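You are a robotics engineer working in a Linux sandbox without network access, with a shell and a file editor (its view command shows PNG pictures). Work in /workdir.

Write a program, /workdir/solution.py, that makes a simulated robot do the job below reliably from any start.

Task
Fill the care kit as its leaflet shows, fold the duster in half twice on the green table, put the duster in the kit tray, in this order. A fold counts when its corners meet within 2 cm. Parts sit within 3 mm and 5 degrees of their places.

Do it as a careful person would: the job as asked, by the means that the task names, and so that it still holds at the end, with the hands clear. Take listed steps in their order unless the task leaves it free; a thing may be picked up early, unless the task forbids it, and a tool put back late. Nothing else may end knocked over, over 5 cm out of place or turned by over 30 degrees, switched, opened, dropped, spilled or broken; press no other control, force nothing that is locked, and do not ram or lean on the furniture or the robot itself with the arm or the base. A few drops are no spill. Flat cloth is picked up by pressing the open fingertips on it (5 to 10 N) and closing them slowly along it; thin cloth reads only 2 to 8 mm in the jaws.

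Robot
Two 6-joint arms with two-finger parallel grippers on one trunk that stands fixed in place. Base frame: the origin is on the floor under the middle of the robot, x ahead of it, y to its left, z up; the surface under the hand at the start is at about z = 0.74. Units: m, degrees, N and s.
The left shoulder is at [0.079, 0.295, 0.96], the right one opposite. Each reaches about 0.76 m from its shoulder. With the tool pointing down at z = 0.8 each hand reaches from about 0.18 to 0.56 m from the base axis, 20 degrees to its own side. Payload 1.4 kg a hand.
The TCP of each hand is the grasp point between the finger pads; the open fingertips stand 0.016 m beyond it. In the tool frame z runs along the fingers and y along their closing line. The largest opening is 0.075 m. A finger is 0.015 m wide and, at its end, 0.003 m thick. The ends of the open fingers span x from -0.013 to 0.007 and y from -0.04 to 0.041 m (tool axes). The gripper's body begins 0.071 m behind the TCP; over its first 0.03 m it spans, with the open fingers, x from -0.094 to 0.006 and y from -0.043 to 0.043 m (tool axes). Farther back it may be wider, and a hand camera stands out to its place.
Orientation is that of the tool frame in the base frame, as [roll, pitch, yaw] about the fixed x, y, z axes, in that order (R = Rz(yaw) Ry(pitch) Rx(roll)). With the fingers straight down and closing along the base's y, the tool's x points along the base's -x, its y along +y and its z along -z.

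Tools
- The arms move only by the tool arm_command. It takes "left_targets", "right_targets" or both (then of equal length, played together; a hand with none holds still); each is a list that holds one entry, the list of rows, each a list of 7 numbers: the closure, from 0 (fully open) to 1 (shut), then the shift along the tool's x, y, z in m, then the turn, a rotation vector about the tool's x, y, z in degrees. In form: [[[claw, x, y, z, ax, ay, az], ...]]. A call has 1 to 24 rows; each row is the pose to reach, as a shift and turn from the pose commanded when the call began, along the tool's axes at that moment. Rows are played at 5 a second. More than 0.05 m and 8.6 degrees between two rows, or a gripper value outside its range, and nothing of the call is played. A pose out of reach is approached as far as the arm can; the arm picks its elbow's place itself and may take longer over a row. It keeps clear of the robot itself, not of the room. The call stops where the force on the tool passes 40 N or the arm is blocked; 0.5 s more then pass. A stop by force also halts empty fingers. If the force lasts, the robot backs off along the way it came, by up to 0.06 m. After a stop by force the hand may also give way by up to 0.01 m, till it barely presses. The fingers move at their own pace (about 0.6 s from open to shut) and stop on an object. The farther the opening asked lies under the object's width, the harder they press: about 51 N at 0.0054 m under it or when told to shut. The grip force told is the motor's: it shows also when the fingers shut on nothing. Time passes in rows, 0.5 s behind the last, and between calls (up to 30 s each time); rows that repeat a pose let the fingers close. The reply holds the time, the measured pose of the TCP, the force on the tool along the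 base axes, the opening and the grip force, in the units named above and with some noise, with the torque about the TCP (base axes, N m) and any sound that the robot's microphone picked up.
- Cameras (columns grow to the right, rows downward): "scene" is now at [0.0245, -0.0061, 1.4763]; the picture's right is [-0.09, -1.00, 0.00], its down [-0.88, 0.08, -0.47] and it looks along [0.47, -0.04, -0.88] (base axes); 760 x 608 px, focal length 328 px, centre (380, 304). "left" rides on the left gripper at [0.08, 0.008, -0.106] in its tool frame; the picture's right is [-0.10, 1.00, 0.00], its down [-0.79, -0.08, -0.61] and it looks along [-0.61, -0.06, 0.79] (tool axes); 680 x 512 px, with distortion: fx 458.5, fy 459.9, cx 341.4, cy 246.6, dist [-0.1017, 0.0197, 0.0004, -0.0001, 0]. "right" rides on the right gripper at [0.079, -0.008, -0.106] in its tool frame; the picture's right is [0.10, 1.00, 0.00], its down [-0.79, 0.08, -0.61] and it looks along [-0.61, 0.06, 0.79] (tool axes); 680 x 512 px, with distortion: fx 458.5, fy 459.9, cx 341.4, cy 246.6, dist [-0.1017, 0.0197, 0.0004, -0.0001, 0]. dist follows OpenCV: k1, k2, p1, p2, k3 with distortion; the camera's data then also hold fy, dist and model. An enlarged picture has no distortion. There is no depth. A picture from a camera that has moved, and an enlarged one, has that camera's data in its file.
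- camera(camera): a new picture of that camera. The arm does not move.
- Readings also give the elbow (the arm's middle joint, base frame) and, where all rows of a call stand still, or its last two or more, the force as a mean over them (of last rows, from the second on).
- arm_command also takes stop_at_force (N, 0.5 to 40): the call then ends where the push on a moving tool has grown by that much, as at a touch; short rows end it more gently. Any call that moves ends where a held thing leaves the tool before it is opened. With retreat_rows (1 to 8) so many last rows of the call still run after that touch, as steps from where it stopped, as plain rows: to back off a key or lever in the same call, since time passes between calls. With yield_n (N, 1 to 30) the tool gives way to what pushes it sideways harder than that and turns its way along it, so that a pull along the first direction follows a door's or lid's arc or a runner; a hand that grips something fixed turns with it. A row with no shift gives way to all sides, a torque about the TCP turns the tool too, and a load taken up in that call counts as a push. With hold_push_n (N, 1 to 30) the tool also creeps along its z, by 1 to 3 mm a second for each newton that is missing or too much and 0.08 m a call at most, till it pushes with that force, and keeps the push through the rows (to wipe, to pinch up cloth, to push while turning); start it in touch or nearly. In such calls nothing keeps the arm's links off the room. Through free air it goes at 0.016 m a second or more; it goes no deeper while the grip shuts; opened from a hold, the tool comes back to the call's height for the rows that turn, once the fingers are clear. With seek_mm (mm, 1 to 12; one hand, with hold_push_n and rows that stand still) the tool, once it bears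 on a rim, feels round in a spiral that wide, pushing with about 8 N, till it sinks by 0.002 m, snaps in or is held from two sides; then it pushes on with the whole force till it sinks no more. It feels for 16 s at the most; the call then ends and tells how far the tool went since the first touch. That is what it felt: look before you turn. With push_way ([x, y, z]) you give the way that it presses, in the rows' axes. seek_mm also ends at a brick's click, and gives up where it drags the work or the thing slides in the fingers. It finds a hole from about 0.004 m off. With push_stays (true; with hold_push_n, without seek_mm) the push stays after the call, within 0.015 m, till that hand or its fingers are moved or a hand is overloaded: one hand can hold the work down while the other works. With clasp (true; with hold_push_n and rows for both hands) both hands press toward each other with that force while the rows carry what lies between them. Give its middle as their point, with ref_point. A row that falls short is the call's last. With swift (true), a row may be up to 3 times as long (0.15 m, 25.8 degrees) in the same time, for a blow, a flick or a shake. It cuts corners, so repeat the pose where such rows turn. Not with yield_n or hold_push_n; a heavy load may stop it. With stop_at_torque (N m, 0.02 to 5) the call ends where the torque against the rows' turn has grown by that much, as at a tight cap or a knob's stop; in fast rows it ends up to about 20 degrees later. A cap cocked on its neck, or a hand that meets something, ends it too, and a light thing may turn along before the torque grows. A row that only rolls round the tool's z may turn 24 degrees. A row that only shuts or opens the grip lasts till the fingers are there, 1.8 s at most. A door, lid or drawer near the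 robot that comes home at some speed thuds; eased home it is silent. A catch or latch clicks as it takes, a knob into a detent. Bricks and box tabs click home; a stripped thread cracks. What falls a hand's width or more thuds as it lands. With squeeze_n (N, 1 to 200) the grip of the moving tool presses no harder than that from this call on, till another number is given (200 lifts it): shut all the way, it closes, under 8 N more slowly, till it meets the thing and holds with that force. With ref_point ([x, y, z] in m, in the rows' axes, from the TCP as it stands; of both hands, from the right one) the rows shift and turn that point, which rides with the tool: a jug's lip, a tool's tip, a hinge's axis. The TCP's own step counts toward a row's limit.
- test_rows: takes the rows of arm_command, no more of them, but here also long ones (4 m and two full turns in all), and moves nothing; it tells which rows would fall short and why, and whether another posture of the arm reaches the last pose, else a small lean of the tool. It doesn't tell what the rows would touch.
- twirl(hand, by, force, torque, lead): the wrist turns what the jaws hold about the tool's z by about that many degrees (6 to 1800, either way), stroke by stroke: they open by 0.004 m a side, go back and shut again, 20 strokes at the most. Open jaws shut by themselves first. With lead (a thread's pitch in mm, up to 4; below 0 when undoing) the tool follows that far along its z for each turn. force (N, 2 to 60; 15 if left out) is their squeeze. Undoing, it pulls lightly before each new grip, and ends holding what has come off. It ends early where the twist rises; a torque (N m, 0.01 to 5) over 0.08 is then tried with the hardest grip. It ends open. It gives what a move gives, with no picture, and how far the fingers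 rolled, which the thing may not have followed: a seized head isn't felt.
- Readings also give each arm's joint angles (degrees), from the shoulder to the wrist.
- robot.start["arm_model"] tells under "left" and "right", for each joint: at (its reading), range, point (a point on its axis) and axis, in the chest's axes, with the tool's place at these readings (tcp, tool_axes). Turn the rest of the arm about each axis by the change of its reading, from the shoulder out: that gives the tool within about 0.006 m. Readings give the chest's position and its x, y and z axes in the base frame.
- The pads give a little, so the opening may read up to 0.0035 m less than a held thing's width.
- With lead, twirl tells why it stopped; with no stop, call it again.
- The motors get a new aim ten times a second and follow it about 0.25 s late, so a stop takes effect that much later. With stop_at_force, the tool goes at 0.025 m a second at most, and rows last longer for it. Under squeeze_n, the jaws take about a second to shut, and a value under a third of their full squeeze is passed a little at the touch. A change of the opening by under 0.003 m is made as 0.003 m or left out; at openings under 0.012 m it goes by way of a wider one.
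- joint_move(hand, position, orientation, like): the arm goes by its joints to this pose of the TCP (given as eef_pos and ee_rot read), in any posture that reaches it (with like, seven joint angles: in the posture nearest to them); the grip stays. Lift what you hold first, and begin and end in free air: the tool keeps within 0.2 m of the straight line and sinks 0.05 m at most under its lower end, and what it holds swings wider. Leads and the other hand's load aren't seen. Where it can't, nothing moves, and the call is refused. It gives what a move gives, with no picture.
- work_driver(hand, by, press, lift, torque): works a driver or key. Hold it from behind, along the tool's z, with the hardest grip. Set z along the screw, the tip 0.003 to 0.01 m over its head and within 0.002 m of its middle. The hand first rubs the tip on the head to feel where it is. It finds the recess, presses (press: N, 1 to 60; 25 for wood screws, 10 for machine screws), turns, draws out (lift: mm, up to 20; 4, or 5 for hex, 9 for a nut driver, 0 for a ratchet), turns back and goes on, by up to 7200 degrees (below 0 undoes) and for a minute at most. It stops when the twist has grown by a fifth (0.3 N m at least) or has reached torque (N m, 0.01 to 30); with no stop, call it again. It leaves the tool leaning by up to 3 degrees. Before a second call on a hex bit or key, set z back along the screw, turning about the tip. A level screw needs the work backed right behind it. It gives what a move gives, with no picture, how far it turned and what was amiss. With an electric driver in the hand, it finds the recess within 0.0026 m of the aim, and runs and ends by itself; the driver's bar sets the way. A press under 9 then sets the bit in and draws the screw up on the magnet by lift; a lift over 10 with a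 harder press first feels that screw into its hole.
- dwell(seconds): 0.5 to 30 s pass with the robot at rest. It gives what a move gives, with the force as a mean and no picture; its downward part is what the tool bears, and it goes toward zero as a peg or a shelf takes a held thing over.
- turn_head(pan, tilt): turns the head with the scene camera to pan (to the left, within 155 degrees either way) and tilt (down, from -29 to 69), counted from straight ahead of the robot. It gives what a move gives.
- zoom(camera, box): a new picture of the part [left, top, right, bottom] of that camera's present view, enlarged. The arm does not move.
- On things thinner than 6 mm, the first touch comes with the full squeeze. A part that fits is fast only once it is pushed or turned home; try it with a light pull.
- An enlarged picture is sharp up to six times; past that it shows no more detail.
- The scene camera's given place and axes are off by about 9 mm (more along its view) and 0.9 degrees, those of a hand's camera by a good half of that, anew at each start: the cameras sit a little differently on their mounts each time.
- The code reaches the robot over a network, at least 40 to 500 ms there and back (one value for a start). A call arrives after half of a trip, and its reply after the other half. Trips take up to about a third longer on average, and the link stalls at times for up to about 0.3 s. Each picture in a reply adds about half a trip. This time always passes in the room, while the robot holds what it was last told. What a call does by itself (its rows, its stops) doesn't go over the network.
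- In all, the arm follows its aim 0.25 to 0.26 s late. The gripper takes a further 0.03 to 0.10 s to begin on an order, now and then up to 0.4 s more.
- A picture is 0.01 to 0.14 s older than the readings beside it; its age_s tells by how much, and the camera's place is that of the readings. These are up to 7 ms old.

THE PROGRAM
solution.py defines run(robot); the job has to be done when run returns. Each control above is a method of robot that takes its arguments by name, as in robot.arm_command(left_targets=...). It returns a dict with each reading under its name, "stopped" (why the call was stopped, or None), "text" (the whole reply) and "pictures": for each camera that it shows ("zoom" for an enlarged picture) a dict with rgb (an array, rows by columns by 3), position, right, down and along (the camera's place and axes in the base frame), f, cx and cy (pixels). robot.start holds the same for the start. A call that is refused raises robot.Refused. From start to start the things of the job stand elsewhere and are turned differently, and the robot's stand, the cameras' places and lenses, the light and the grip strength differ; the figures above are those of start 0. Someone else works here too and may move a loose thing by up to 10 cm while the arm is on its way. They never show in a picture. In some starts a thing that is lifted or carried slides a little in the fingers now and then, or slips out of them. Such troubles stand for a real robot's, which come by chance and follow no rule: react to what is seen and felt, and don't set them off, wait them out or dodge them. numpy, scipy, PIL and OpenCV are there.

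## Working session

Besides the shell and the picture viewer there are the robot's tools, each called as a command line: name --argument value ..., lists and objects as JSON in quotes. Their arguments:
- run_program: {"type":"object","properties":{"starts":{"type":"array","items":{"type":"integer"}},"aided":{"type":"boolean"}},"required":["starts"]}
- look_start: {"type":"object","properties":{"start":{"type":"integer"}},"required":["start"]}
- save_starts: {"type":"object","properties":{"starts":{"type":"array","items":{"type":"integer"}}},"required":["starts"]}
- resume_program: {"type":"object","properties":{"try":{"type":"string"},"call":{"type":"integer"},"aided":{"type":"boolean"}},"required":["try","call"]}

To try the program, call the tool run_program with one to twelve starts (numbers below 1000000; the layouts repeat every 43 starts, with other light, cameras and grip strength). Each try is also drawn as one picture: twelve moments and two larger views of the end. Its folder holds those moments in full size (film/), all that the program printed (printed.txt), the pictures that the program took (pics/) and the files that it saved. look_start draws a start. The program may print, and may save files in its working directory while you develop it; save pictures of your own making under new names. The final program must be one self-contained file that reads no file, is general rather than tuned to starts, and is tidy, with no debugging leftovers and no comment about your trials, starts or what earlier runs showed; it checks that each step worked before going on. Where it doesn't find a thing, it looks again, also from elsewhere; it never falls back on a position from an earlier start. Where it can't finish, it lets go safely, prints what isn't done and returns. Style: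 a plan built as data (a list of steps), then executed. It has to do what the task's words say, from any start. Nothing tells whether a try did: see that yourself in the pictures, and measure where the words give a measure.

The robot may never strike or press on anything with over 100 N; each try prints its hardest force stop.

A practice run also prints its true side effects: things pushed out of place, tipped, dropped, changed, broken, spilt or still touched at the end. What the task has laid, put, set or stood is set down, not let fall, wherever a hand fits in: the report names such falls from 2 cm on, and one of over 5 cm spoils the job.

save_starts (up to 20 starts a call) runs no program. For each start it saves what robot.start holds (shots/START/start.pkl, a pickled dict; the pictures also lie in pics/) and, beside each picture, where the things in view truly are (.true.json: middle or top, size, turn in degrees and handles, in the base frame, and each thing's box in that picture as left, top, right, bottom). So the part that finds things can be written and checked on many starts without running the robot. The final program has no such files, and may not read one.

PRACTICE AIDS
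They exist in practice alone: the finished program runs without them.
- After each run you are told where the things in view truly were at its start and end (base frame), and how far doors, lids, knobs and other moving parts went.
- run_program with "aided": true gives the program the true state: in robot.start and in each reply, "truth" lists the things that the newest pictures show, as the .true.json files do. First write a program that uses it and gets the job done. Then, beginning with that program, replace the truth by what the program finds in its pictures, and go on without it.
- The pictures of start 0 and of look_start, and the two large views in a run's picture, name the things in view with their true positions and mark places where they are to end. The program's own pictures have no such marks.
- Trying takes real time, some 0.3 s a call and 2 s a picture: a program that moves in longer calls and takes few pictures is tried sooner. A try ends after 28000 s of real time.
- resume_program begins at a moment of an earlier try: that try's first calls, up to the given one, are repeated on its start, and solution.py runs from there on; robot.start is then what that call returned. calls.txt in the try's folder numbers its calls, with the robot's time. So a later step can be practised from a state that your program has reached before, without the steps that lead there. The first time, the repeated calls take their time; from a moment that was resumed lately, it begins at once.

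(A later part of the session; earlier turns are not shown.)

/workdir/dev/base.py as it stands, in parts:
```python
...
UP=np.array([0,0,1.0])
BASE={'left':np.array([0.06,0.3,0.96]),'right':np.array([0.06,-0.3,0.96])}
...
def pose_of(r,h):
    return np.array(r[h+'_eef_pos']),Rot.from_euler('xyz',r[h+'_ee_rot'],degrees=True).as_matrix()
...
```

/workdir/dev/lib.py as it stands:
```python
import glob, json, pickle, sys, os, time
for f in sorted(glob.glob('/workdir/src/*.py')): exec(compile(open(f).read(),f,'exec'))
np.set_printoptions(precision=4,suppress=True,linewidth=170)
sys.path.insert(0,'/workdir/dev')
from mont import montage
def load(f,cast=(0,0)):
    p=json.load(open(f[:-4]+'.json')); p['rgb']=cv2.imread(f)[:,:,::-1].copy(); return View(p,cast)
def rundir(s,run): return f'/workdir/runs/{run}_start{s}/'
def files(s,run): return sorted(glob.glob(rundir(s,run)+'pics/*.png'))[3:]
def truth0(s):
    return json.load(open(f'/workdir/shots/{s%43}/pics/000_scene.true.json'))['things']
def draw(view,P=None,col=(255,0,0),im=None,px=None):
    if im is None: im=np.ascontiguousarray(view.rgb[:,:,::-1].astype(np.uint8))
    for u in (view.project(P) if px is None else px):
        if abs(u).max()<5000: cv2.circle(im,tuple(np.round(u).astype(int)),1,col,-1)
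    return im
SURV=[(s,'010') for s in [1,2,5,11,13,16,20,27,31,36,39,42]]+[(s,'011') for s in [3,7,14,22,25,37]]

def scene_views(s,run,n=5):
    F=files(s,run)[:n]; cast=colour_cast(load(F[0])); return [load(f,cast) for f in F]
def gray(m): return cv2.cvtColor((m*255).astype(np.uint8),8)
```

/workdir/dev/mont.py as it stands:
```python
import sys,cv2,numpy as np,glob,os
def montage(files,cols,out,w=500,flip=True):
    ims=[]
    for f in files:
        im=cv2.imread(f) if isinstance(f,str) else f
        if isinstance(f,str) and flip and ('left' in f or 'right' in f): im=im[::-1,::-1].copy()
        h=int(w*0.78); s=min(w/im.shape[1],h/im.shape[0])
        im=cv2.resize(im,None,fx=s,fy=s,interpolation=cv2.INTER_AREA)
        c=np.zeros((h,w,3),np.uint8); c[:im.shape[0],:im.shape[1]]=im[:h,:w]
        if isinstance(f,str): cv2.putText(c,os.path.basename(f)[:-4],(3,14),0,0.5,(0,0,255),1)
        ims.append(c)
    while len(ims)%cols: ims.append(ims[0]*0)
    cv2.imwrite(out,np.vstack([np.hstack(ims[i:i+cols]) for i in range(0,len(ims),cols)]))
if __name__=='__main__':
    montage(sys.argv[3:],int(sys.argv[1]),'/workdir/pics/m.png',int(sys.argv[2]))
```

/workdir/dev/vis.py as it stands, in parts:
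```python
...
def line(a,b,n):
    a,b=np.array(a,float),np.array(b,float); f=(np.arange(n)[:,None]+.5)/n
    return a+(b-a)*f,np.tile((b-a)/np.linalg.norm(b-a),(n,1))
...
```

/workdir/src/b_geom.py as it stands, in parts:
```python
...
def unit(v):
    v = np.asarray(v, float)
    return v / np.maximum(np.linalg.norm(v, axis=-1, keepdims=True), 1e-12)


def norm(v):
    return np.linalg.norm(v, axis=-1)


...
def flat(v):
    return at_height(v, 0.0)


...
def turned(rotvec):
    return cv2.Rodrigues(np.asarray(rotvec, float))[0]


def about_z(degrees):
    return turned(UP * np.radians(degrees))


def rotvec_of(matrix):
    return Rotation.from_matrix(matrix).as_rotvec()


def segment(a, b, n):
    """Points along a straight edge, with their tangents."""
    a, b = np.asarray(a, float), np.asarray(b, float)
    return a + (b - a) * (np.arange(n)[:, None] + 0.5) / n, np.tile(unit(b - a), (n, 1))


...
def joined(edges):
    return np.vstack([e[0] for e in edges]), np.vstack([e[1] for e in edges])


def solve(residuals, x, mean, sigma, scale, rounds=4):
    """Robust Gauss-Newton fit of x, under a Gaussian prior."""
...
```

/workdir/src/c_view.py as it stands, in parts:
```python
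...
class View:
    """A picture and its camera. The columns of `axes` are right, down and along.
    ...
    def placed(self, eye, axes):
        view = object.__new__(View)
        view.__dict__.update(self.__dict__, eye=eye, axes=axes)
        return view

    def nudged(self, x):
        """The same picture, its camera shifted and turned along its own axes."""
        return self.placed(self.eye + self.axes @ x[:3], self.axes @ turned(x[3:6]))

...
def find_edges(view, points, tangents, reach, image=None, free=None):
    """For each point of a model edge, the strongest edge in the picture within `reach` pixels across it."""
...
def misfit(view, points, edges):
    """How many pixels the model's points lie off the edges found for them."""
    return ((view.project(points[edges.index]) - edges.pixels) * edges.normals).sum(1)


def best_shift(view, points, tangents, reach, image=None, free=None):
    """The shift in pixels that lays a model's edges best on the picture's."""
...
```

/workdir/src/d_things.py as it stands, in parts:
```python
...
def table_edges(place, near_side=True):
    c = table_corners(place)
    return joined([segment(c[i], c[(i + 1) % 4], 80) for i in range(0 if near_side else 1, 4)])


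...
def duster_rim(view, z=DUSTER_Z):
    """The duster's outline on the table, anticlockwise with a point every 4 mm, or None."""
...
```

View /workdir/pics/m.png

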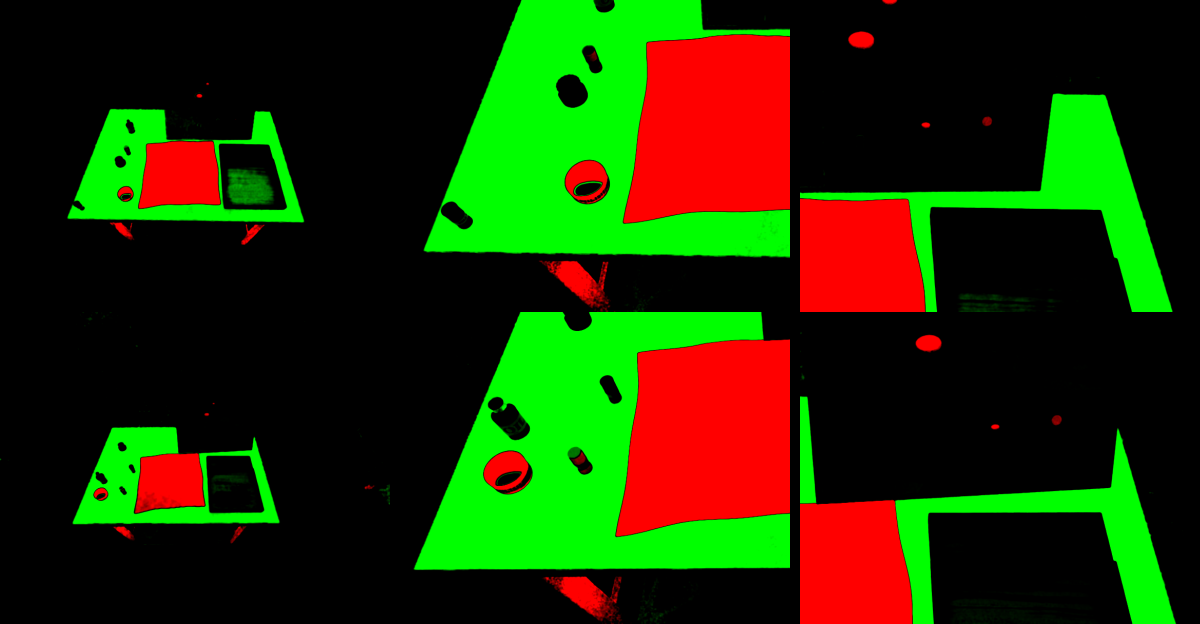

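```bash
cd /workdir/runs/011_start3/pics; python3 /workdir/dev/mont.py 3 560 015_left.png 016_zoom.png 019_zoom.png 025_left.png 037_left.png 059_left.png 108_right.png 120_right.png 124_right.png
```

```text
(no output)
```

View /workdir/pics/m.png

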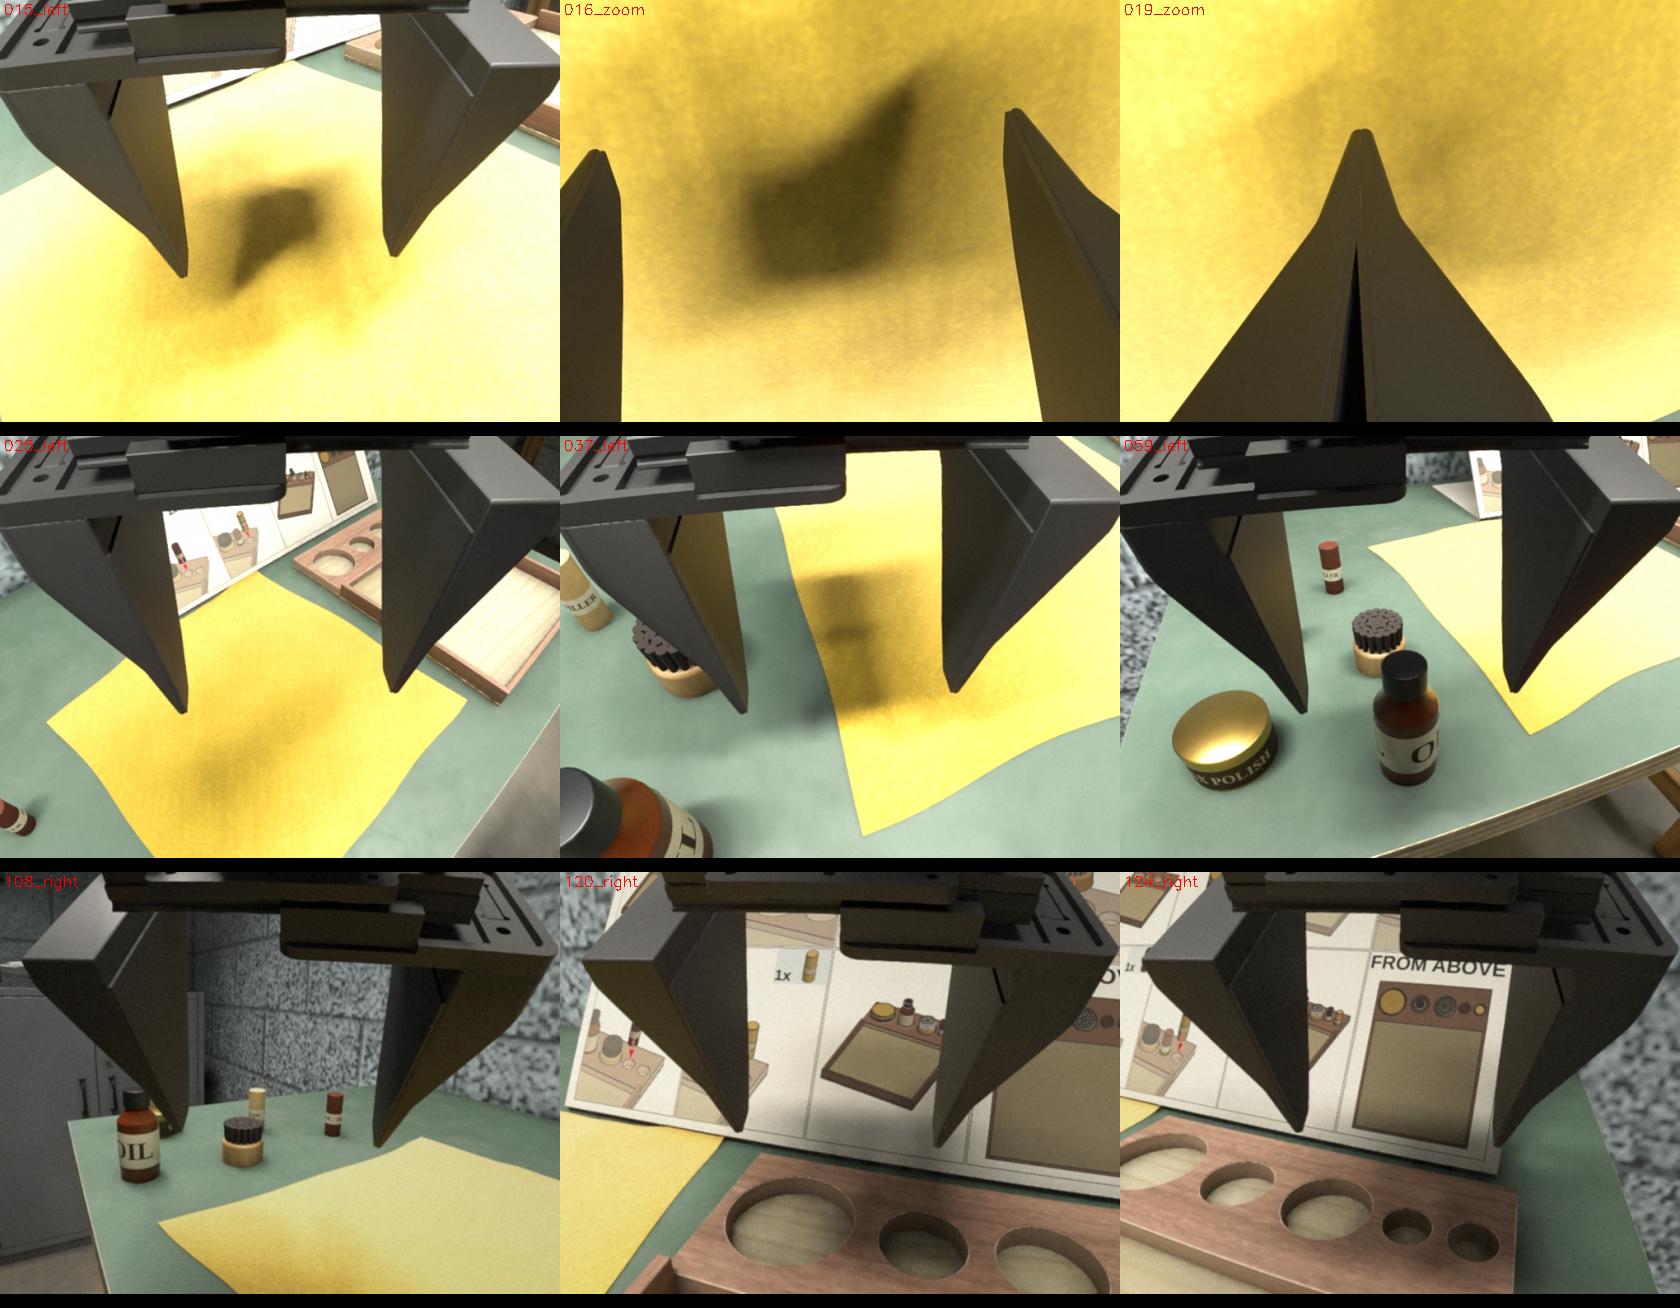

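```bash
cd /workdir; ls runs/008_start0/pics runs/009_start0/pics runs/006_start0/pics| grep png | tr '\n' ' '; cat runs/009_start0/calls.txt | head -30
```

```text
000_left.png 000_right.png 000_scene.png 005_scene.png 006_zoom.png 007_zoom.png 008_zoom.png 009_zoom.png 010_zoom.png 011_zoom.png 012_zoom.png 000_left.png 000_right.png 000_scene.png 007_left.png 010_left.png 013_left.png 015_left.png 020_right.png 023_right.png 026_right.png 028_right.png 029_scene.png 030_zoom.png 032_zoom.png 035_zoom.png 036_left.png 037_right.png 044_zoom.png 000_left.png 000_right.png 000_scene.png 003_scene.png 004_zoom.png 010_left.png 013_left.png 015_left.png 016_zoom.png 021_zoom.png 026_left.png 029_left.png 031_left.png 032_zoom.png 037_zoom.png 043_left.png 046_left.png 048_left.png 049_zoom.png 054_zoom.png 060_left.png 063_left.png 065_left.png 066_zoom.png 071_zoom.png 077_left.png 080_left.png 082_left.png 083_zoom.png 088_zoom.png 094_left.png 097_left.png 099_left.png 100_zoom.png 1 1.1 s turn_head
2 3.3 s joint_move
3 3.3 s camera
4 3.4 s zoom
5 5.2 s arm_command
6 5.9 s arm_command
7 6.7 s arm_command
8 8.8 s arm_command
9 8.9 s camera
10 13.9 s arm_command
11 13.9 s camera
12 15.5 s arm_command
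13 15.6 s camera
14 15.7 s zoom
15 17.2 s arm_command
16 18.6 s arm_command
17 20.1 s arm_command
18 20.2 s zoom
19 21.2 s arm_command
20 21.9 s arm_command
21 22.7 s arm_command
22 24.9 s arm_command
23 24.9 s camera
24 34.1 s arm_command
25 34.1 s camera
26 35.7 s arm_command
27 35.8 s camera
28 35.9 s zoom
29 37.4 s arm_command
30 38.8 s arm_command
```

```bash
cd /workdir/runs/009_start0/pics; python3 - <<'E'
import cv2,numpy as np,pickle
log=pickle.load(open('../log.pkl','rb'))
print([(l[2].get('left_gripper_width')) for l in log if l[0]=='arm_command'][:24])
ims=[]
for f in ['010_left.png','015_left.png','060_left.png','043_left.png']:
    im=cv2.imread(f); im=(255*(im/255.)**0.6).astype(np.uint8)
    for x in range(0,680,50): cv2.line(im,(x,0),(x,8),(0,0,255)); cv2.putText(im,str(x),(x,20),0,.35,(255,0,0))
    for y in range(0,512,50): cv2.line(im,(0,y),(8,y),(0,0,255)); cv2.putText(im,str(y),(10,y+4),0,.35,(255,0,0))
    ims.append(im)
cv2.imwrite('/workdir/pics/m.png',np.vstack([np.hstack(ims[:2]),np.hstack(ims[2:])]))
E
```

```text
[0.075, 0.075, 0.075, 0.0747, 0.0018, 0.0018, 0.0018, 0.0525, 0.0525, 0.0495, 0.0495, 0.0495, 0.0495, 0.002, 0.002, 0.002, 0.0522, 0.0522, 0.035, 0.035, 0.035, 0.035, 0.0047, 0.0018]
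```

View /workdir/pics/m.png

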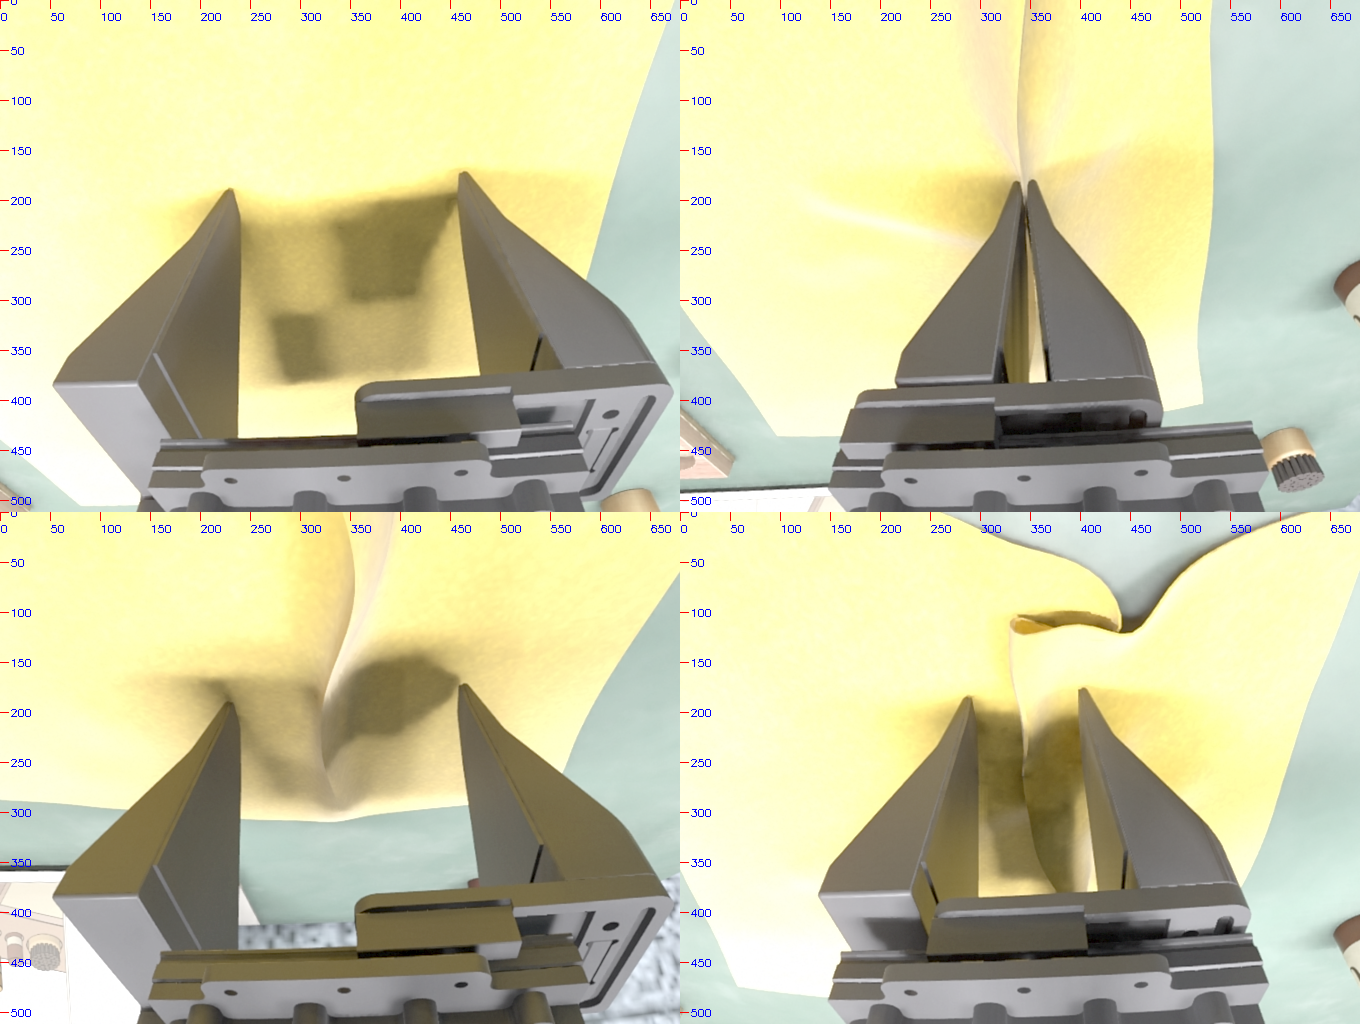

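```bash
cd /workdir; cat > dev/t11.py <<'E'
exec(open('/workdir/dev/lib.py').read())
from base import pose_of
s=pickle.load(open('/workdir/shots/0/start.pkl','rb'))
for h in ('left','right'):
    p,R=pose_of(s,h); v=View(s['pictures'][h]); v=v.placed(R.T@(v.eye-p),R.T@v.axes); print(h,v.eye,v.axes)
    if h=='left': vl=v
v=vl
def tri(a,b,shift,n):
    ra,rb=unit(v.ray(a)),unit(v.ray(b)); t=np.linalg.lstsq(np.c_[ra,-rb],-np.array([0,shift,0]),rcond=None)
    print(n,((v.eye+ra*t[0][0])*1e3).round(1),np.sqrt(t[1])*1e3)
d=(0.075-0.0018)/2
tri((231,188),(336,180),d,'apex-'); tri((465,171),(352,179),-d,'apex+')
tri((190,238),(311,230),d,'knee-'); tri((505,216),(375,226),-d,'knee+')
tri((68,357),(221,354),d,'knee2-'); tri((632,322),(461,335),-d,'knee2+')
tri((53,386),(215,386),d,'base outer-'); tri((138,380),(313,376),d,'base inner-')
tri((241,222),(298,216),0.02,'far inner knee-'); tri((459,208),(400,212),-0.02,'far inner knee+')
tri((668,385),(482,400),-d,'plate outer+')
# inner faces: y=-0.0375
for px in [(241,222),(240,300),(238,438),(200,438),(138,380),(185,280),(225,200),(236,194)]:
    r=v.ray(px); print(px,((v.eye+r*(-0.0375-v.eye[1])/r[1])*1e3).round(1))
E
python3 dev/t11.py
```

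```text
left [ 0.0796  0.0082 -0.1062] [[-0.099  -0.7867 -0.6093]
 [ 0.9951 -0.0774 -0.0618]
 [ 0.0015 -0.6124  0.7905]]
right [ 0.0796 -0.0089 -0.1066] [[ 0.0965 -0.7874 -0.6089]
 [ 0.9953  0.0767  0.0586]
 [ 0.0006 -0.6117  0.7911]]
apex- [  3.  -38.   30.9] [0.509]
apex+ [ 5.4 40.8 24.5] [0.4123]
knee- [  3.3 -45.    2.5] [0.5745]
knee+ [ 4.3 46.8 -0.6] [0.0618]
knee2- [  4.6 -62.1 -42.3] [0.8606]
knee2+ [  4.3  62.5 -42.5] [0.2609]
base outer- [  5.  -61.6 -50.5] [1.1048]
base inner- [  5.9 -41.4 -50.4] [0.7917]
far inner knee- [ -6.5 -35.3  23.4] [0.3998]
far inner knee+ [-8.1 39.4 23.5] [0.2291]
plate outer+ [  1.2  64.1 -56.4] [0.3239]
(241, 222) [-10.9 -37.5  30. ]
(240, 300) [-27.  -37.5   6.3]
(238, 438) [-50.7 -37.5 -31.5]
(200, 438) [-22.5 -37.5 -47.4]
(138, 380) [ 11.7 -37.5 -54.8]
(185, 280) [  9.  -37.5 -23.3]
(225, 200) [  4.6 -37.5  20.3]
(236, 194) [ -0.8 -37.5  33. ]
```

```bash
cd /workdir; cat > dev/t12.py <<'E'
exec(open('/workdir/dev/lib.py').read())
from base import pose_of
tab=pickle.load(open('/workdir/dev/tab.pkl','rb'))
HY=[.0812,.0217,-.0299,-.0696,-.0994]; HR=[.0292,.0188,.0217,.0112,.0112]; zb=.757
def traymodel(o):
    L=[segment([.158,.118,zb],[.158,-.118,zb],30),segment([.08,-.118,zb],[.158,-.118,zb],12),segment([.08,.118,zb],[.158,.118,zb],12),segment([.07,.11,zb],[.07,-.11,zb],30)]
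    for y,r in zip(HY,HR): L.append(arc(np.array([.114,y,zb]),r,int(r*1000)+14))
    P,T=joined(L); return P+o,T
def free_of(v):
    m=np.ones(v.rgb.shape[:2],np.uint8)
    cv2.fillPoly(m,[np.array([[0,512],[0,330],[190,150],[280,150],[280,340],[410,340],[410,150],[500,150],[680,300],[680,512]])],0)
    return m.astype(np.float32)
out={}; ims=[]
for s in [3,7,22,25,14,37]:
    run='011'; V=scene_views(s,run,6); T=truth0(s); t=np.array([t for t in T if t['name']=='green table'][0]['top'])
    tr=np.array([t for t in T if t['name']=='kit tray' and 'top' in t][0]['top'])+[.041,0,0]; tr[2]=0
    place,x=tab[s]
    P,Tn=duster_rim(V[5].nudged(x)); Rz=about_z(np.degrees(place[2])); P=(P-[place[0],place[1],0])@Rz+[t[0],t[1],0]; Tn=Tn@Rz
    TP,TT=table_edges([t[0],t[1],0]); far=TP[:,0]>t[0]+.08; ok=~(far&(TP[:,1]<t[1]+.15))&(TP[:,0]>.2)
    M=joined([(P,Tn),(TP[ok],TT[ok]),traymodel(tr)])
    if not os.path.exists(rundir(s,run)+'log.pkl'): print(s,'nolog'); continue
    log=pickle.load(open(rundir(s,run)+'log.pkl','rb'))
    last=None; prev={'left':np.zeros(6),'right':np.zeros(6)}
    for i,l in enumerate(log):
        if 'left_eef_pos' in l[2]: last=l[2]
        if l[0]=='camera' and l[1]['camera']!='scene':
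            h=l[1]['camera']; f=rundir(s,run)+f'pics/{i+1:03d}_{h}.png'; v=load(f); free=free_of(v)
            img=np.dstack([v.tones[...,0]*25,v.tones[...,1]*150,v.tones[...,2]*150])
            best=None
            sh=best_shift(v,*M,70,img,free); 
            for x in (np.r_[0,0,0,sh[1]/460,-sh[0]/460,0],prev[h]):
                for reach in (20,14,9,6,4,3,2):
                    e=find_edges(v.nudged(x),*M,reach,img if reach>3 else None,free)
                    res=lambda x:misfit(v.nudged(x),M[0],e)
                    x=solve(res,x,np.zeros(6),[.02]*3+[.08]*3,reach/4)
                k=(abs(res(x))<.7).sum()
                if best is None or k>best[0]: best=(k,x,len(e.index),e)
            k,x,n,e=best
            if k>60 and k>.6*n: prev[h]=x
            res=lambda x:misfit(v.nudged(x),M[0],e); r=res(x)
            J=np.stack([(res(x+d)-r)/1e-5 for d in np.eye(6)*1e-5],1)[abs(r)<.8]
            p,R=pose_of(last,h); w=v.nudged(x)
            dR=w.axes@v.axes.T; dp=w.eye+dR@(p-v.eye)-p
            out.setdefault((s,h),[]).append(dict(f=f,p=p,R=R,q=np.array(last[h+'_joint angles']),eye=v.eye,axes=v.axes,x=x,H=J.T@J,k=k,n=n))
            if s in(3,7): print(s,h,i+1,k,n,p,'dp',(dp*1e3).round(1),'rot tool',np.degrees(rotvec_of(dR)@R).round(2),np.round(last[h+'_joint angles']))
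pickle.dump(out,open('/workdir/dev/poses.pkl','wb'))
E
python3 dev/t12.py
```

```text
Traceback (most recent call last):
  File "/workdir/dev/t12.py", line 27, in <module>
    h=l[1]['camera']; f=rundir(s,run)+f'pics/{i+1:03d}_{h}.png'; v=load(f); free=free_of(v)
                                                                   ~~~~^^^
  File "<string>", line 7, in load
FileNotFoundError: [Errno 2] No such file or directory: '/workdir/runs/011_start3/pics/014_left.json'
```

```bash
cd /workdir; python3 - <<'E'
s=open('dev/t12.py').read()
s=s.replace("    last=None;","    F=sorted(glob.glob(rundir(s,run)+'pics/*.png'))[3:]; last=None;")
s=s.replace("        if l[0]=='camera' and","        if l[0] in('camera','zoom'): f=F.pop(0)\n        if l[0]=='camera' and")
s=s.replace("f=rundir(s,run)+f'pics/{i+1:03d}_{h}.png'; ","")
open('dev/t12.py','w').write(s)
E
python3 dev/t12.py
```

```text
3 left 14 13 22 [0.4497 0.0502 0.7987] dp [-5.1 -2.2 29. ] rot tool [-0.41 -6.85  3.8 ] [33. 51.  0. 72. 47. 90.  0.]
3 left 22 155 173 [0.3783 0.0706 0.9811] dp [ 9.   5.8 -5. ] rot tool [-1.62  1.82  0.81] [36. 36.  0. 56. 85. 90.  0.]
3 left 24 150 177 [0.4472 0.0205 0.9321] dp [ 6.8 12.7 -4.8] rot tool [-1.93  0.83  1.33] [35. 49.  0. 44. 76. 97. 34.]
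3 left 26 126 150 [0.3499 0.1188 0.897 ] dp [  7.3   4.  -12. ] rot tool [-2.51  1.45  1.44] [ 32.   6.   0. 119.  31.  90.   1.]
3 left 28 95 97 [0.5009 0.1189 0.9027] dp [ 6.   2.5 -4.2] rot tool [-0.42  2.16  0.72] [ 22.  39.   0.  70.  52.  82. -24.]
3 left 32 70 72 [0.3586 0.1606 0.8024] dp [ 6.6  8.2 -4.5] rot tool [-1.25  0.34  0.92] [ 23.  32.   0. 105.  43.  90.  18.]
3 left 36 37 41 [0.5597 0.1397 0.7996] dp [ 5.3  6.2 -7.6] rot tool [-2.32 -0.37  1.69] [19. 52.  0. 72. 32. 97. 14.]
3 left 40 133 223 [ 0.3401 -0.0005  0.8529] dp [12.2 31.1 -8.8] rot tool [-0.86  2.04  0.57] [ 47.  17.   0. 120.   8.  90.  -0.]
3 left 44 155 205 [ 0.4385 -0.0801  0.8817] dp [12.5 10.6 -7.1] rot tool [-0.16  2.16  1.47] [45. 56.  0. 44. 58. 90. -0.]
3 left 48 37 51 [0.3267 0.3451 0.8516] dp [ 1.4 27.4 24.3] rot tool [-1.88 -4.64 -1.4 ] [-10.   3.   0. 131.  31.  90.   0.]
3 left 50 91 98 [0.2889 0.2547 0.8501] dp [ 8.1 -0.3 -3.4] rot tool [-2.04  2.23  0.61] [ 11.  -5.   0. 139.  31.  90.  -0.]
3 left 52 67 69 [0.3847 0.2457 0.8496] dp [ 5.2  3.4 -3.6] rot tool [-0.89  1.52  0.95] [ 10.  15.   0. 118.  32.  90.  -0.]
3 left 56 27 37 [0.5083 0.2596 0.8505] dp [-0.2  1.3 -3.4] rot tool [-1.21  1.73  0.93] [ 5. 40.  0. 80. 46. 90. -0.]
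3 left 58 40 43 [0.4335 0.3048 0.848 ] dp [ 1.9  3.5 -4.1] rot tool [-0.39  1.88  0.68] [ -1.  24.   0. 105.  36.  90.   0.]
3 right 65 37 48 [ 0.4499 -0.0087  0.7992] dp [20.9 -7.2 25.6] rot tool [ 3.55 -5.48  2.52] [37. 57.  0. 60. 52. 90.  0.]
3 right 73 177 201 [ 0.3777 -0.0306  0.9811] dp [-5.9  7.8 -0.2] rot tool [-2.36 -3.75 -0.63] [40. 41.  0. 48. 85. 90.  0.]
3 right 75 124 148 [0.4471 0.0199 0.933 ] dp [-7.5  6.   4.5] rot tool [-3.97 -1.58 -0.49] [ 40.  50.   0.  42.  71. 100.  34.]
3 right 77 198 233 [ 0.3496 -0.0804  0.8969] dp [-6.3  5.6  6.2] rot tool [-2.7  -3.56 -1.14] [ 37.  10.   0. 114.  31.  91.   0.]
3 right 79 130 139 [ 0.4981 -0.0787  0.901 ] dp [-3.   2.8  7. ] rot tool [-0.73 -3.93 -1.53] [ 26.  43.   0.  63.  55.  82. -24.]
3 right 83 48 48 [ 0.3565 -0.1217  0.8036] dp [-3.2  7.6  3.8] rot tool [-2.15 -3.32 -0.5 ] [ 29.  35.   0. 100.  45.  90.  17.]
3 right 87 83 93 [ 0.5604 -0.0997  0.8017] dp [-8.   2.4 13.5] rot tool [-3.19 -1.32 -0.41] [23. 55.  0. 65. 35. 97. 14.]
3 right 91 143 159 [0.3398 0.0399 0.8531] dp [-8.6  7.7  6.7] rot tool [-2.05 -3.38 -1.48] [ 50.  22.   0. 112.  10.  90.  -0.]
3 right 95 108 114 [0.4384 0.1195 0.8779] dp [-6.1  6.4  2.8] rot tool [-2.23 -3.21 -1.4 ] [48. 58.  0. 43. 52. 90. -0.]
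3 right 97 153 181 [ 0.489  -0.2856  0.8776] dp [-0.4 -3.1  8.9] rot tool [-3.1  -3.49 -1.12] [ 2. 38.  0. 76. 56. 90.  0.]
3 right 101 94 139 [ 0.5907 -0.2241  0.8119] dp [-1.1 -4.6 11.3] rot tool [-3.99 -1.58 -2.25] [ 8. 53.  0. 66. 35. 90. -0.]
3 right 105 164 204 [ 0.5865 -0.3467  0.8128] dp [-3.3 -6.1 12. ] rot tool [-1.47 -4.35 -1.49] [ -6.  52.   0.  68.  36.  83. -15.]
3 right 109 43 44 [ 0.4363 -0.2857  0.8217] dp [-1.  -7.3  7.8] rot tool [-4.28 -3.57 -2.29] [ 2. 40.  0. 87. 53. 90.  0.]
7 left 14 13 13 [ 0.3976 -0.0053  0.7993] dp [3.1 2.1 4.9] rot tool [-0.11 -1.19  3.47] [42. 49.  0. 76. 45. 90.  0.]
7 left 22 199 254 [0.3247 0.0159 0.981 ] dp [-0.6 -9.  -4.4] rot tool [ 0.27 -5.18  2.08] [47. 35.  0. 58. 84. 90.  0.]
7 left 24 183 196 [ 0.3904 -0.0335  0.9319] dp [-1.6 -4.8  1.5] rot tool [ 3.08 -3.03  2.27] [44. 51.  0. 42. 80. 95. 34.]
7 left 26 256 320 [0.2995 0.062  0.8984] dp [ 1.4 -9.4  7. ] rot tool [ 0.4  -4.6   2.06] [ 45.   4.   0. 120.  31.  91.   1.]
7 left 28 143 155 [0.444  0.0683 0.9009] dp [7.8 1.  4.6] rot tool [-0.13 -5.01  3.39] [ 30.  32.   0.  81.  49.  82. -25.]
7 left 32 61 61 [0.3025 0.1066 0.8013] dp [ 2.3 -5.  -0.5] rot tool [ 1.96 -5.06  2.27] [ 36.  30.   0. 110.  40.  90.  18.]
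7 left 36 34 44 [0.5062 0.0877 0.8009] dp [ 8.5 -6.8 10.2] rot tool [-1.49 -0.53  2.46] [26. 45.  0. 84. 26. 97. 15.]
7 left 40 137 181 [ 0.2848 -0.0536  0.8521] dp [  2.5 -22.8   0.6] rot tool [ 1.35 -4.87  2.71] [ 58.  19.   0. 118.   9.  90.   0.]
7 left 44 219 251 [ 0.3852 -0.1348  0.8799] dp [ 0.2 -8.3  5.6] rot tool [ 1.05 -4.15  2.64] [53. 59.  0. 40. 60. 90.  0.]
7 left 48 75 80 [0.3425 0.2372 0.8515] dp [ 6.2 -0.6  5.1] rot tool [ 0.77 -4.65  2.55] [ 12.   7.   0. 127.  31.  90.  -0.]
7 left 52 64 71 [0.4883 0.2928 0.8514] dp [2.8 4.2 5.6] rot tool [ 0.67 -4.46  2.45] [ 1. 35.  0. 88. 42. 90.  0.]
7 left 54 64 66 [0.4488 0.1902 0.8465] dp [ 3.6 -0.   3.7] rot tool [ 0.73 -4.72  2.2 ] [16. 30.  0. 97. 38. 90.  0.]
7 left 58 58 59 [0.2988 0.331  0.851 ] dp [2.2 4.3 7. ] rot tool [ 0.21 -4.63  2.64] [ -8.  -3.   0. 137.  31.  90.  -0.]
7 left 60 46 48 [0.3838 0.3181 0.8501] dp [-4.4  2.3  6.9] rot tool [-0.51 -5.87  1.81] [ -3.  14.   0. 119.  32.  90.  -0.]
7 right 67 8 8 [ 0.3966 -0.0632  0.7998] dp [-5.7 -1.1  2.4] rot tool [ 0.69  1.36 -0.55] [35. 40.  0. 91. 38. 90. -0.]
7 right 75 163 209 [ 0.325  -0.0837  0.9806] dp [-1.1 -3.5 -5.5] rot tool [ 1.66  0.43 -0.6 ] [39. 26.  0. 73. 81. 90.  0.]
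7 right 77 130 167 [ 0.3946 -0.0336  0.9301] dp [-4.7 -0.2 -6.5] rot tool [ 2.07 -0.38 -0.65] [37. 36.  0. 67. 69. 95. 33.]
7 right 79 209 222 [ 0.2952 -0.1333  0.8986] dp [ 0.6 -3.9 -6.5] rot tool [ 1.32  0.72 -0.97] [ 36.  -6.   0. 130.  31.  91.   1.]
7 right 81 103 103 [ 0.4436 -0.1344  0.9013] dp [ 2.3 -4.6 -6.5] rot tool [ 0.36  1.18 -0.72] [ 22.  25.   0.  91.  45.  81. -25.]
7 right 85 64 64 [ 0.3065 -0.1725  0.8015] dp [-2.  -3.6 -1.8] rot tool [ 1.81 -1.09 -0.33] [ 25.  23.   0. 120.  37.  90.  17.]
7 right 89 77 86 [ 0.5075 -0.1552  0.8001] dp [-4.2 -0.4 -2.4] rot tool [ 1.22  1.14 -0.68] [19. 40.  0. 93. 22. 97. 14.]
7 right 93 127 140 [ 0.2868 -0.0122  0.8511] dp [  4.   -1.5 -11.2] rot tool [ 1.62  0.83 -1.2 ] [ 52.   9.   0. 131.   5.  90.   0.]
7 right 97 81 82 [0.3849 0.0658 0.8809] dp [ 1.2 -5.  -7.9] rot tool [ 1.53  1.02 -0.94] [48. 48.  0. 58. 59. 90. -0.]
7 right 99 109 126 [ 0.4366 -0.3368  0.8775] dp [-3.4 -2.1 -3.1] rot tool [ 0.07  0.5  -0.42] [-6. 27.  0. 94. 49. 90.  0.]
7 right 103 130 166 [ 0.5395 -0.2766  0.8106] dp [-2.9 -0.6 -3.7] rot tool [ 0.06  0.98 -0.91] [ 3. 41.  0. 89. 25. 90. -0.]
7 right 105 147 163 [ 0.5391 -0.3965  0.8105] dp [-2.2  0.8 -5.4] rot tool [ 0.32  0.45 -0.35] [-12.  43.   0.  86.  27.  84. -14.]
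7 right 109 29 31 [ 0.3863 -0.3347  0.8233] dp [ 7.4  3.8 -6. ] rot tool [ 0.92 -1.53  0.25] [ -6.  31.   0. 103.  47.  90.   0.]
14 nolog
37 nolog
```

```bash
cd /workdir; cat > dev/t13.py <<'E'
src=open('/workdir/dev/t12.py').read(); exec(src[:src.index('out={}')])
from base import BASE
poses=pickle.load(open('/workdir/dev/poses.pkl','rb'))
def twists(h,p,R):
    w=p-0.1663*R[:,2]-0.044*R[:,0]; o=w-BASE[h]; e=unit(flat(o)); n=np.cross(UP,e)
    link=unit(R[:,2]-n*(R[:,2]@n)); wp=w-0.074*link; sh=BASE[h]+0.02*e
    d=norm(wp-sh); a,b=.264,.2522; al=(d*d+a*a-b*b)/(2*d); u=(wp-sh)/d; el=sh+u*al+np.cross(u,n)*np.sqrt(max(a*a-al*al,0))
    return [(BASE[h],UP),(sh,n),(el,n),(wp,n),(w,np.cross(n,link)),(w,R[:,2])]
def true_cam(h,d,th):
    p,R=d['p'],d['R']; tw=twists(h,p,R); com=p-0.11*R[:,2]-0.03*R[:,0]
    lever=np.array([np.cross(com-o,-UP)@a for o,a in tw])
    dq=th[:6]+th[12:18]*lever+th[21:27]*np.tanh(lever/.01)
    rot=sum(a*x for (o,a),x in zip(tw,dq))+UP*0; dp=sum(np.cross(a,p-o)*x for (o,a),x in zip(tw,dq))+th[18:21]
    dR=turned(rot); eye=p+dp+dR@(d['eye']-p); ax=dR@d['axes']
    return eye+ax@th[6:9],ax@turned(th[9:12]),dp,rot
tiny=1e-6
SIG={'off':np.r_[[.03]*6,[.004]*3,[.008]*3,[tiny]*6,[.002]*3,[tiny]*6],
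 'sag':np.r_[[.03]*6,[.004]*3,[.008]*3,[tiny,.05,.05,.2,.2,.2],[.002]*3,[tiny]*6],
 'lash':np.r_[[.03]*6,[.004]*3,[.008]*3,[tiny,.05,.05,.2,.2,.2],[.002]*3,[tiny,tiny,tiny,.01,.01,.01]]}
ims=[]
for (s,h),D in poses.items():
    run='011'; V=scene_views(s,run,6); T=truth0(s); t=np.array([t for t in T if t['name']=='green table'][0]['top'])
    tr=np.array([t for t in T if t['name']=='kit tray' and 'top' in t][0]['top'])+[.041,0,0]; tr[2]=0
    place,x=tab[s]
    P,Tn=duster_rim(V[5].nudged(x)); Rz=about_z(np.degrees(place[2])); P=(P-[place[0],place[1],0])@Rz+[t[0],t[1],0]; Tn=Tn@Rz
    TP,TT=table_edges([t[0],t[1],0]); far=TP[:,0]>t[0]+.08; ok=~(far&(TP[:,1]<t[1]+.15))&(TP[:,0]>.2)
    M=joined([(P,Tn),(TP[ok],TT[ok]),traymodel(tr)])
    views=[load(d['f']) for d in D]; free=free_of(views[0])
    imgs=[np.dstack([v.tones[...,0]*25,v.tones[...,1]*150,v.tones[...,2]*150]) for v in views]
    def lin(th):
        out=[]
        for d,v in zip(D,views):
            if d['k']<60 or d['k']<.75*d['n']: continue
            e,a,_,_=true_cam(h,d,th); w=v.nudged(d['x']); dx=np.r_[(e-w.eye)@w.axes,rotvec_of(w.axes.T@a)]
            out.append(np.linalg.cholesky(d['H']+np.eye(6)*1e-6).T@dx/np.sqrt(d['k']))
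        return np.concatenate(out)
    for name,sig in SIG.items():
        th=solve(lin,np.zeros(27),np.zeros(27),sig,.7,8)
        for reach in (10,6,5):
            E=[find_edges(v.placed(*true_cam(h,d,th)[:2]),*M,reach,im,free) for d,v,im in zip(D,views,imgs)]
            each=lambda th:[misfit(v.placed(*true_cam(h,d,th)[:2]),M[0],e) for d,v,e in zip(D,views,E)]
            th=solve(lambda th:np.concatenate(each(th)),th,np.zeros(27),sig,3,3)
        print(s,h,name,np.round([np.median(abs(r)) if len(r) else -1 for r in each(th)],1).tolist())
        if name!='lash': print('    off',np.degrees(th[:6]).round(2),'mount',(th[6:9]*1e3).round(1),np.degrees(th[9:12]).round(2),'sag',np.degrees(th[13:18]).round(1),(th[18:21]*1e3).round(1))
        else: print('    lash',np.degrees(th[24:]).round(2))
        if name=='sag' and s==3: ims+=[draw(v.placed(*true_cam(h,d,th)[:2]),M[0])[::-1,::-1] for d,v in list(zip(D,views))[1::3]]
montage(ims[:9],3,'/workdir/pics/m.png',500)
E
python3 dev/t13.py
```

```text
3 left off [3.0, 0.7, 1.0, 1.2, 0.8, 1.1, 2.7, 1.3, 1.2, 0.6, 0.6, 2.0, 3.0, 0.8]
    off [-0.08  0.89  0.03  2.5  -0.48  0.84] mount [-0.6 -0.4  0.5] [-0.98  0.43  0.46] sag [ 0.  0. -0.  0. -0.] [18.   0.2  2.7]
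3 left sag [3.0, 0.7, 1.0, 1.2, 1.0, 1.0, 2.3, 1.3, 1.2, 0.7, 0.7, 1.8, 2.2, 0.3]
    off [-0.11 -0.82  0.64  2.12 -0.4   0.83] mount [ 0.1 -1.6  3.7] [-0.61  0.53  0.49] sag [ 1.8  1.1  3.1 18.7 -0.5] [18.1 -0.4  3.3]
3 left lash [4.7, 0.7, 0.8, 0.9, 0.7, 0.4, 1.9, 1.1, 1.4, 0.7, 0.6, 1.2, 2.3, 0.7]
    lash [-0.33  0.74 -0.07]
3 right off [3.4, 1.7, 1.2, 1.0, 1.5, 1.3, 1.6, 0.7, 1.1, 1.2, 2.1, 1.5, 1.4]
    off [-0.37  0.72  0.21 -3.78 -2.96 -1.42] mount [-1.1  3.3 -7.9] [0.04 0.34 0.08] sag [ 0. -0. -0. -0. -0.] [-7.4 -6.6  6.7]
3 right sag [2.9, 1.3, 0.9, 0.8, 1.4, 1.2, 1.3, 0.6, 1.6, 1.4, 2.0, 1.4, 1.9]
    off [-0.42 -1.14  1.75 -4.28 -3.02 -1.42] mount [-1.2  5.8 -7.2] [0.35 0.35 0.1 ] sag [ 2.  -1.4  0.2 -0.2 -0.3] [-6.6 -6.4  3.2]
3 right lash [3.2, 1.3, 1.0, 0.8, 1.5, 1.1, 1.0, 0.5, 1.6, 1.3, 2.1, 1.4, 2.1]
    lash [-0.11  0.02 -0.07]
7 left off [1.0, 1.0, 1.5, 1.1, 0.9, 1.0, 1.2, 1.3, 0.5, 1.2, 2.2, 0.4, 0.9, 1.2]
    off [ 0.01  1.1  -0.83 -3.8   1.02  2.37] mount [ 3.  -1.3 -2. ] [-0.65  0.21  0.18] sag [ 0. -0. -0. -0.  0.] [-10.9   1.8   5.3]
7 left sag [1.5, 1.0, 1.2, 0.9, 0.7, 0.6, 1.1, 0.7, 0.6, 1.8, 1.5, 0.5, 1.1, 0.8]
    off [-0.16 -0.4  -0.37 -4.18  1.07  2.3 ] mount [ 5.1  0.9 -2.9] [-0.32  0.28  0.14] sag [  1.5   2.2  -4.8 -19.1   0.5] [-10.1   0.5   1.7]
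7 left lash [1.1, 1.0, 0.8, 0.9, 0.6, 0.9, 0.8, 0.7, 0.5, 2.2, 1.6, 0.4, 1.1, 0.8]
    lash [ 0.14 -0.5   0.11]
7 right off [1.4, 0.6, 1.4, 1.0, 0.8, 0.9, 1.8, 1.0, 2.4, 1.0, 1.0, 1.0, 0.5]
    off [ 0.02  0.7   0.43  0.36  0.44 -0.55] mount [ 1.7 -0.4 -3.1] [ 0.11 -0.35 -0.34] sag [ 0.  0. -0.  0. -0.] [8.  1.  1.9]
7 right sag [0.6, 0.7, 1.0, 0.8, 0.7, 0.6, 1.7, 0.9, 1.0, 1.1, 1.0, 1.2, 0.5]
    off [-0.04 -1.38  1.53  0.03  0.32 -0.65] mount [ 2.1 -1.1 -0.5] [ 0.44 -0.37 -0.38] sag [ 2.5 -0.6  4.1  9.2 -0.6] [9.  0.8 0.9]
7 right lash [1.1, 0.7, 1.1, 0.8, 0.7, 0.7, 1.9, 0.9, 1.0, 1.1, 1.0, 1.1, 0.5]
    lash [ 0.09  0.22 -0.13]
22 left off [2.2, 0.7, 0.8, 0.6, 0.5, 0.4, 2.5, 0.9, 1.0, 1.1, 1.0, 1.3, 1.3, 1.5]
    off [ 0.46  0.5   0.1   2.68  0.38 -0.19] mount [-4.7 -3.   0.9] [-0.59 -0.4  -0.1 ] sag [ 0.  0.  0. -0. -0.] [13.9 -1.8 -2.3]
22 left sag [3.1, 0.6, 0.4, 0.4, 0.3, 0.3, 0.8, 0.8, 0.9, 1.2, 0.9, 0.5, 1.4, 2.2]
    off [ 0.26 -2.44  1.28  2.21  0.46 -0.36] mount [-3.8 -6.   7.8] [ 0.08 -0.22 -0.04] sag [ 3.2  0.2  9.9 -2.  -0.2] [13.6 -1.7 -0.4]
22 left lash [1.9, 0.8, 0.4, 0.5, 0.3, 0.3, 0.8, 0.9, 0.8, 1.2, 0.8, 0.5, 1.7, 1.5]
    lash [ 0.12 -0.11 -0.06]
22 right off [0.6, 0.5, 1.7, 0.6, 1.3, 1.2, 1.6, 1.0, 1.0, 0.9, 1.2, 0.7, 0.9]
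    off [-0.15  0.84  1.07 -1.87 -1.53 -2.49] mount [ 3.5  6.4 -0.6] [ 0.67 -0.15 -0.49] sag [ 0.  0. -0. -0.  0.] [ 4.8 -1.7  7.1]
22 right sag [1.3, 0.5, 0.7, 0.5, 1.0, 0.8, 0.7, 1.4, 1.3, 0.8, 1.1, 0.6, 0.7]
    off [-0.17 -1.14  1.53 -2.29 -1.53 -2.53] mount [3.4 7.4 0.5] [ 1.1  -0.15 -0.44] sag [  2.2   1.8  -0.3 -16.9   0.3] [ 4.7 -1.6  3.9]
22 right lash [1.9, 0.4, 0.5, 0.5, 0.9, 0.6, 0.6, 1.4, 1.4, 0.7, 1.3, 0.6, 0.6]
    lash [-0.14 -0.33  0.09]
25 left off [1.3, 1.4, 0.3, 1.4, 0.4, 0.9, 0.6, 1.2, 1.1, 0.5, 3.5, 0.6, 2.0, 3.3]
    off [ 0.27  0.91 -0.23  2.66  0.36 -0.14] mount [ 0.1  0.2 -3.5] [0.01 0.16 0.16] sag [-0.  0.  0. -0. -0.] [16.1 -2.9 -4.8]
25 left sag [1.1, 1.5, 0.4, 1.4, 0.8, 1.1, 0.4, 1.1, 1.1, 1.1, 3.4, 0.6, 1.2, 0.9]
    off [ 0.05  0.93 -1.5   2.72  0.33 -0.3 ] mount [ 1.8 -6.2  1. ] [-0.1   0.23  0.14] sag [-0.4  3.7  4.2 -2.  -1.2] [14.4 -2.2 -0.9]
25 left lash [0.1, 1.8, 0.4, 1.5, 0.6, 1.0, 6.1, 1.2, 0.9, 2.1, 3.1, 0.8, 2.8, 3.2]
    lash [ 0.14 -0.47 -0.29]
25 right off [0.4, 0.4, 0.8, 1.3, 0.8, 1.1, 1.4, 1.3, 2.3, 1.0, 1.1, 1.2, 0.9]
    off [-0.6   0.67 -0.4   0.66 -1.48 -1.48] mount [1.2 4.2 9.4] [ 0.76 -0.17 -0.18] sag [-0. -0.  0.  0. -0.] [ 6.5  1.1 -0.5]
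25 right sag [0.3, 0.4, 1.0, 1.3, 0.8, 1.1, 1.0, 1.4, 3.0, 0.9, 1.0, 1.2, 1.0]
    off [-0.58  1.14 -0.51  0.81 -1.38 -1.43] mount [1.  4.3 9.1] [ 0.75 -0.13 -0.15] sag [-0.5 -1.2  2.2 11.5 -0.2] [ 5.7  1.2 -0.3]
25 right lash [2.1, 0.7, 0.9, 1.5, 0.2, 1.0, 0.7, 1.6, 2.0, 0.9, 0.9, 1.1, 0.7]
    lash [ 0.28  0.15 -0.03]
```

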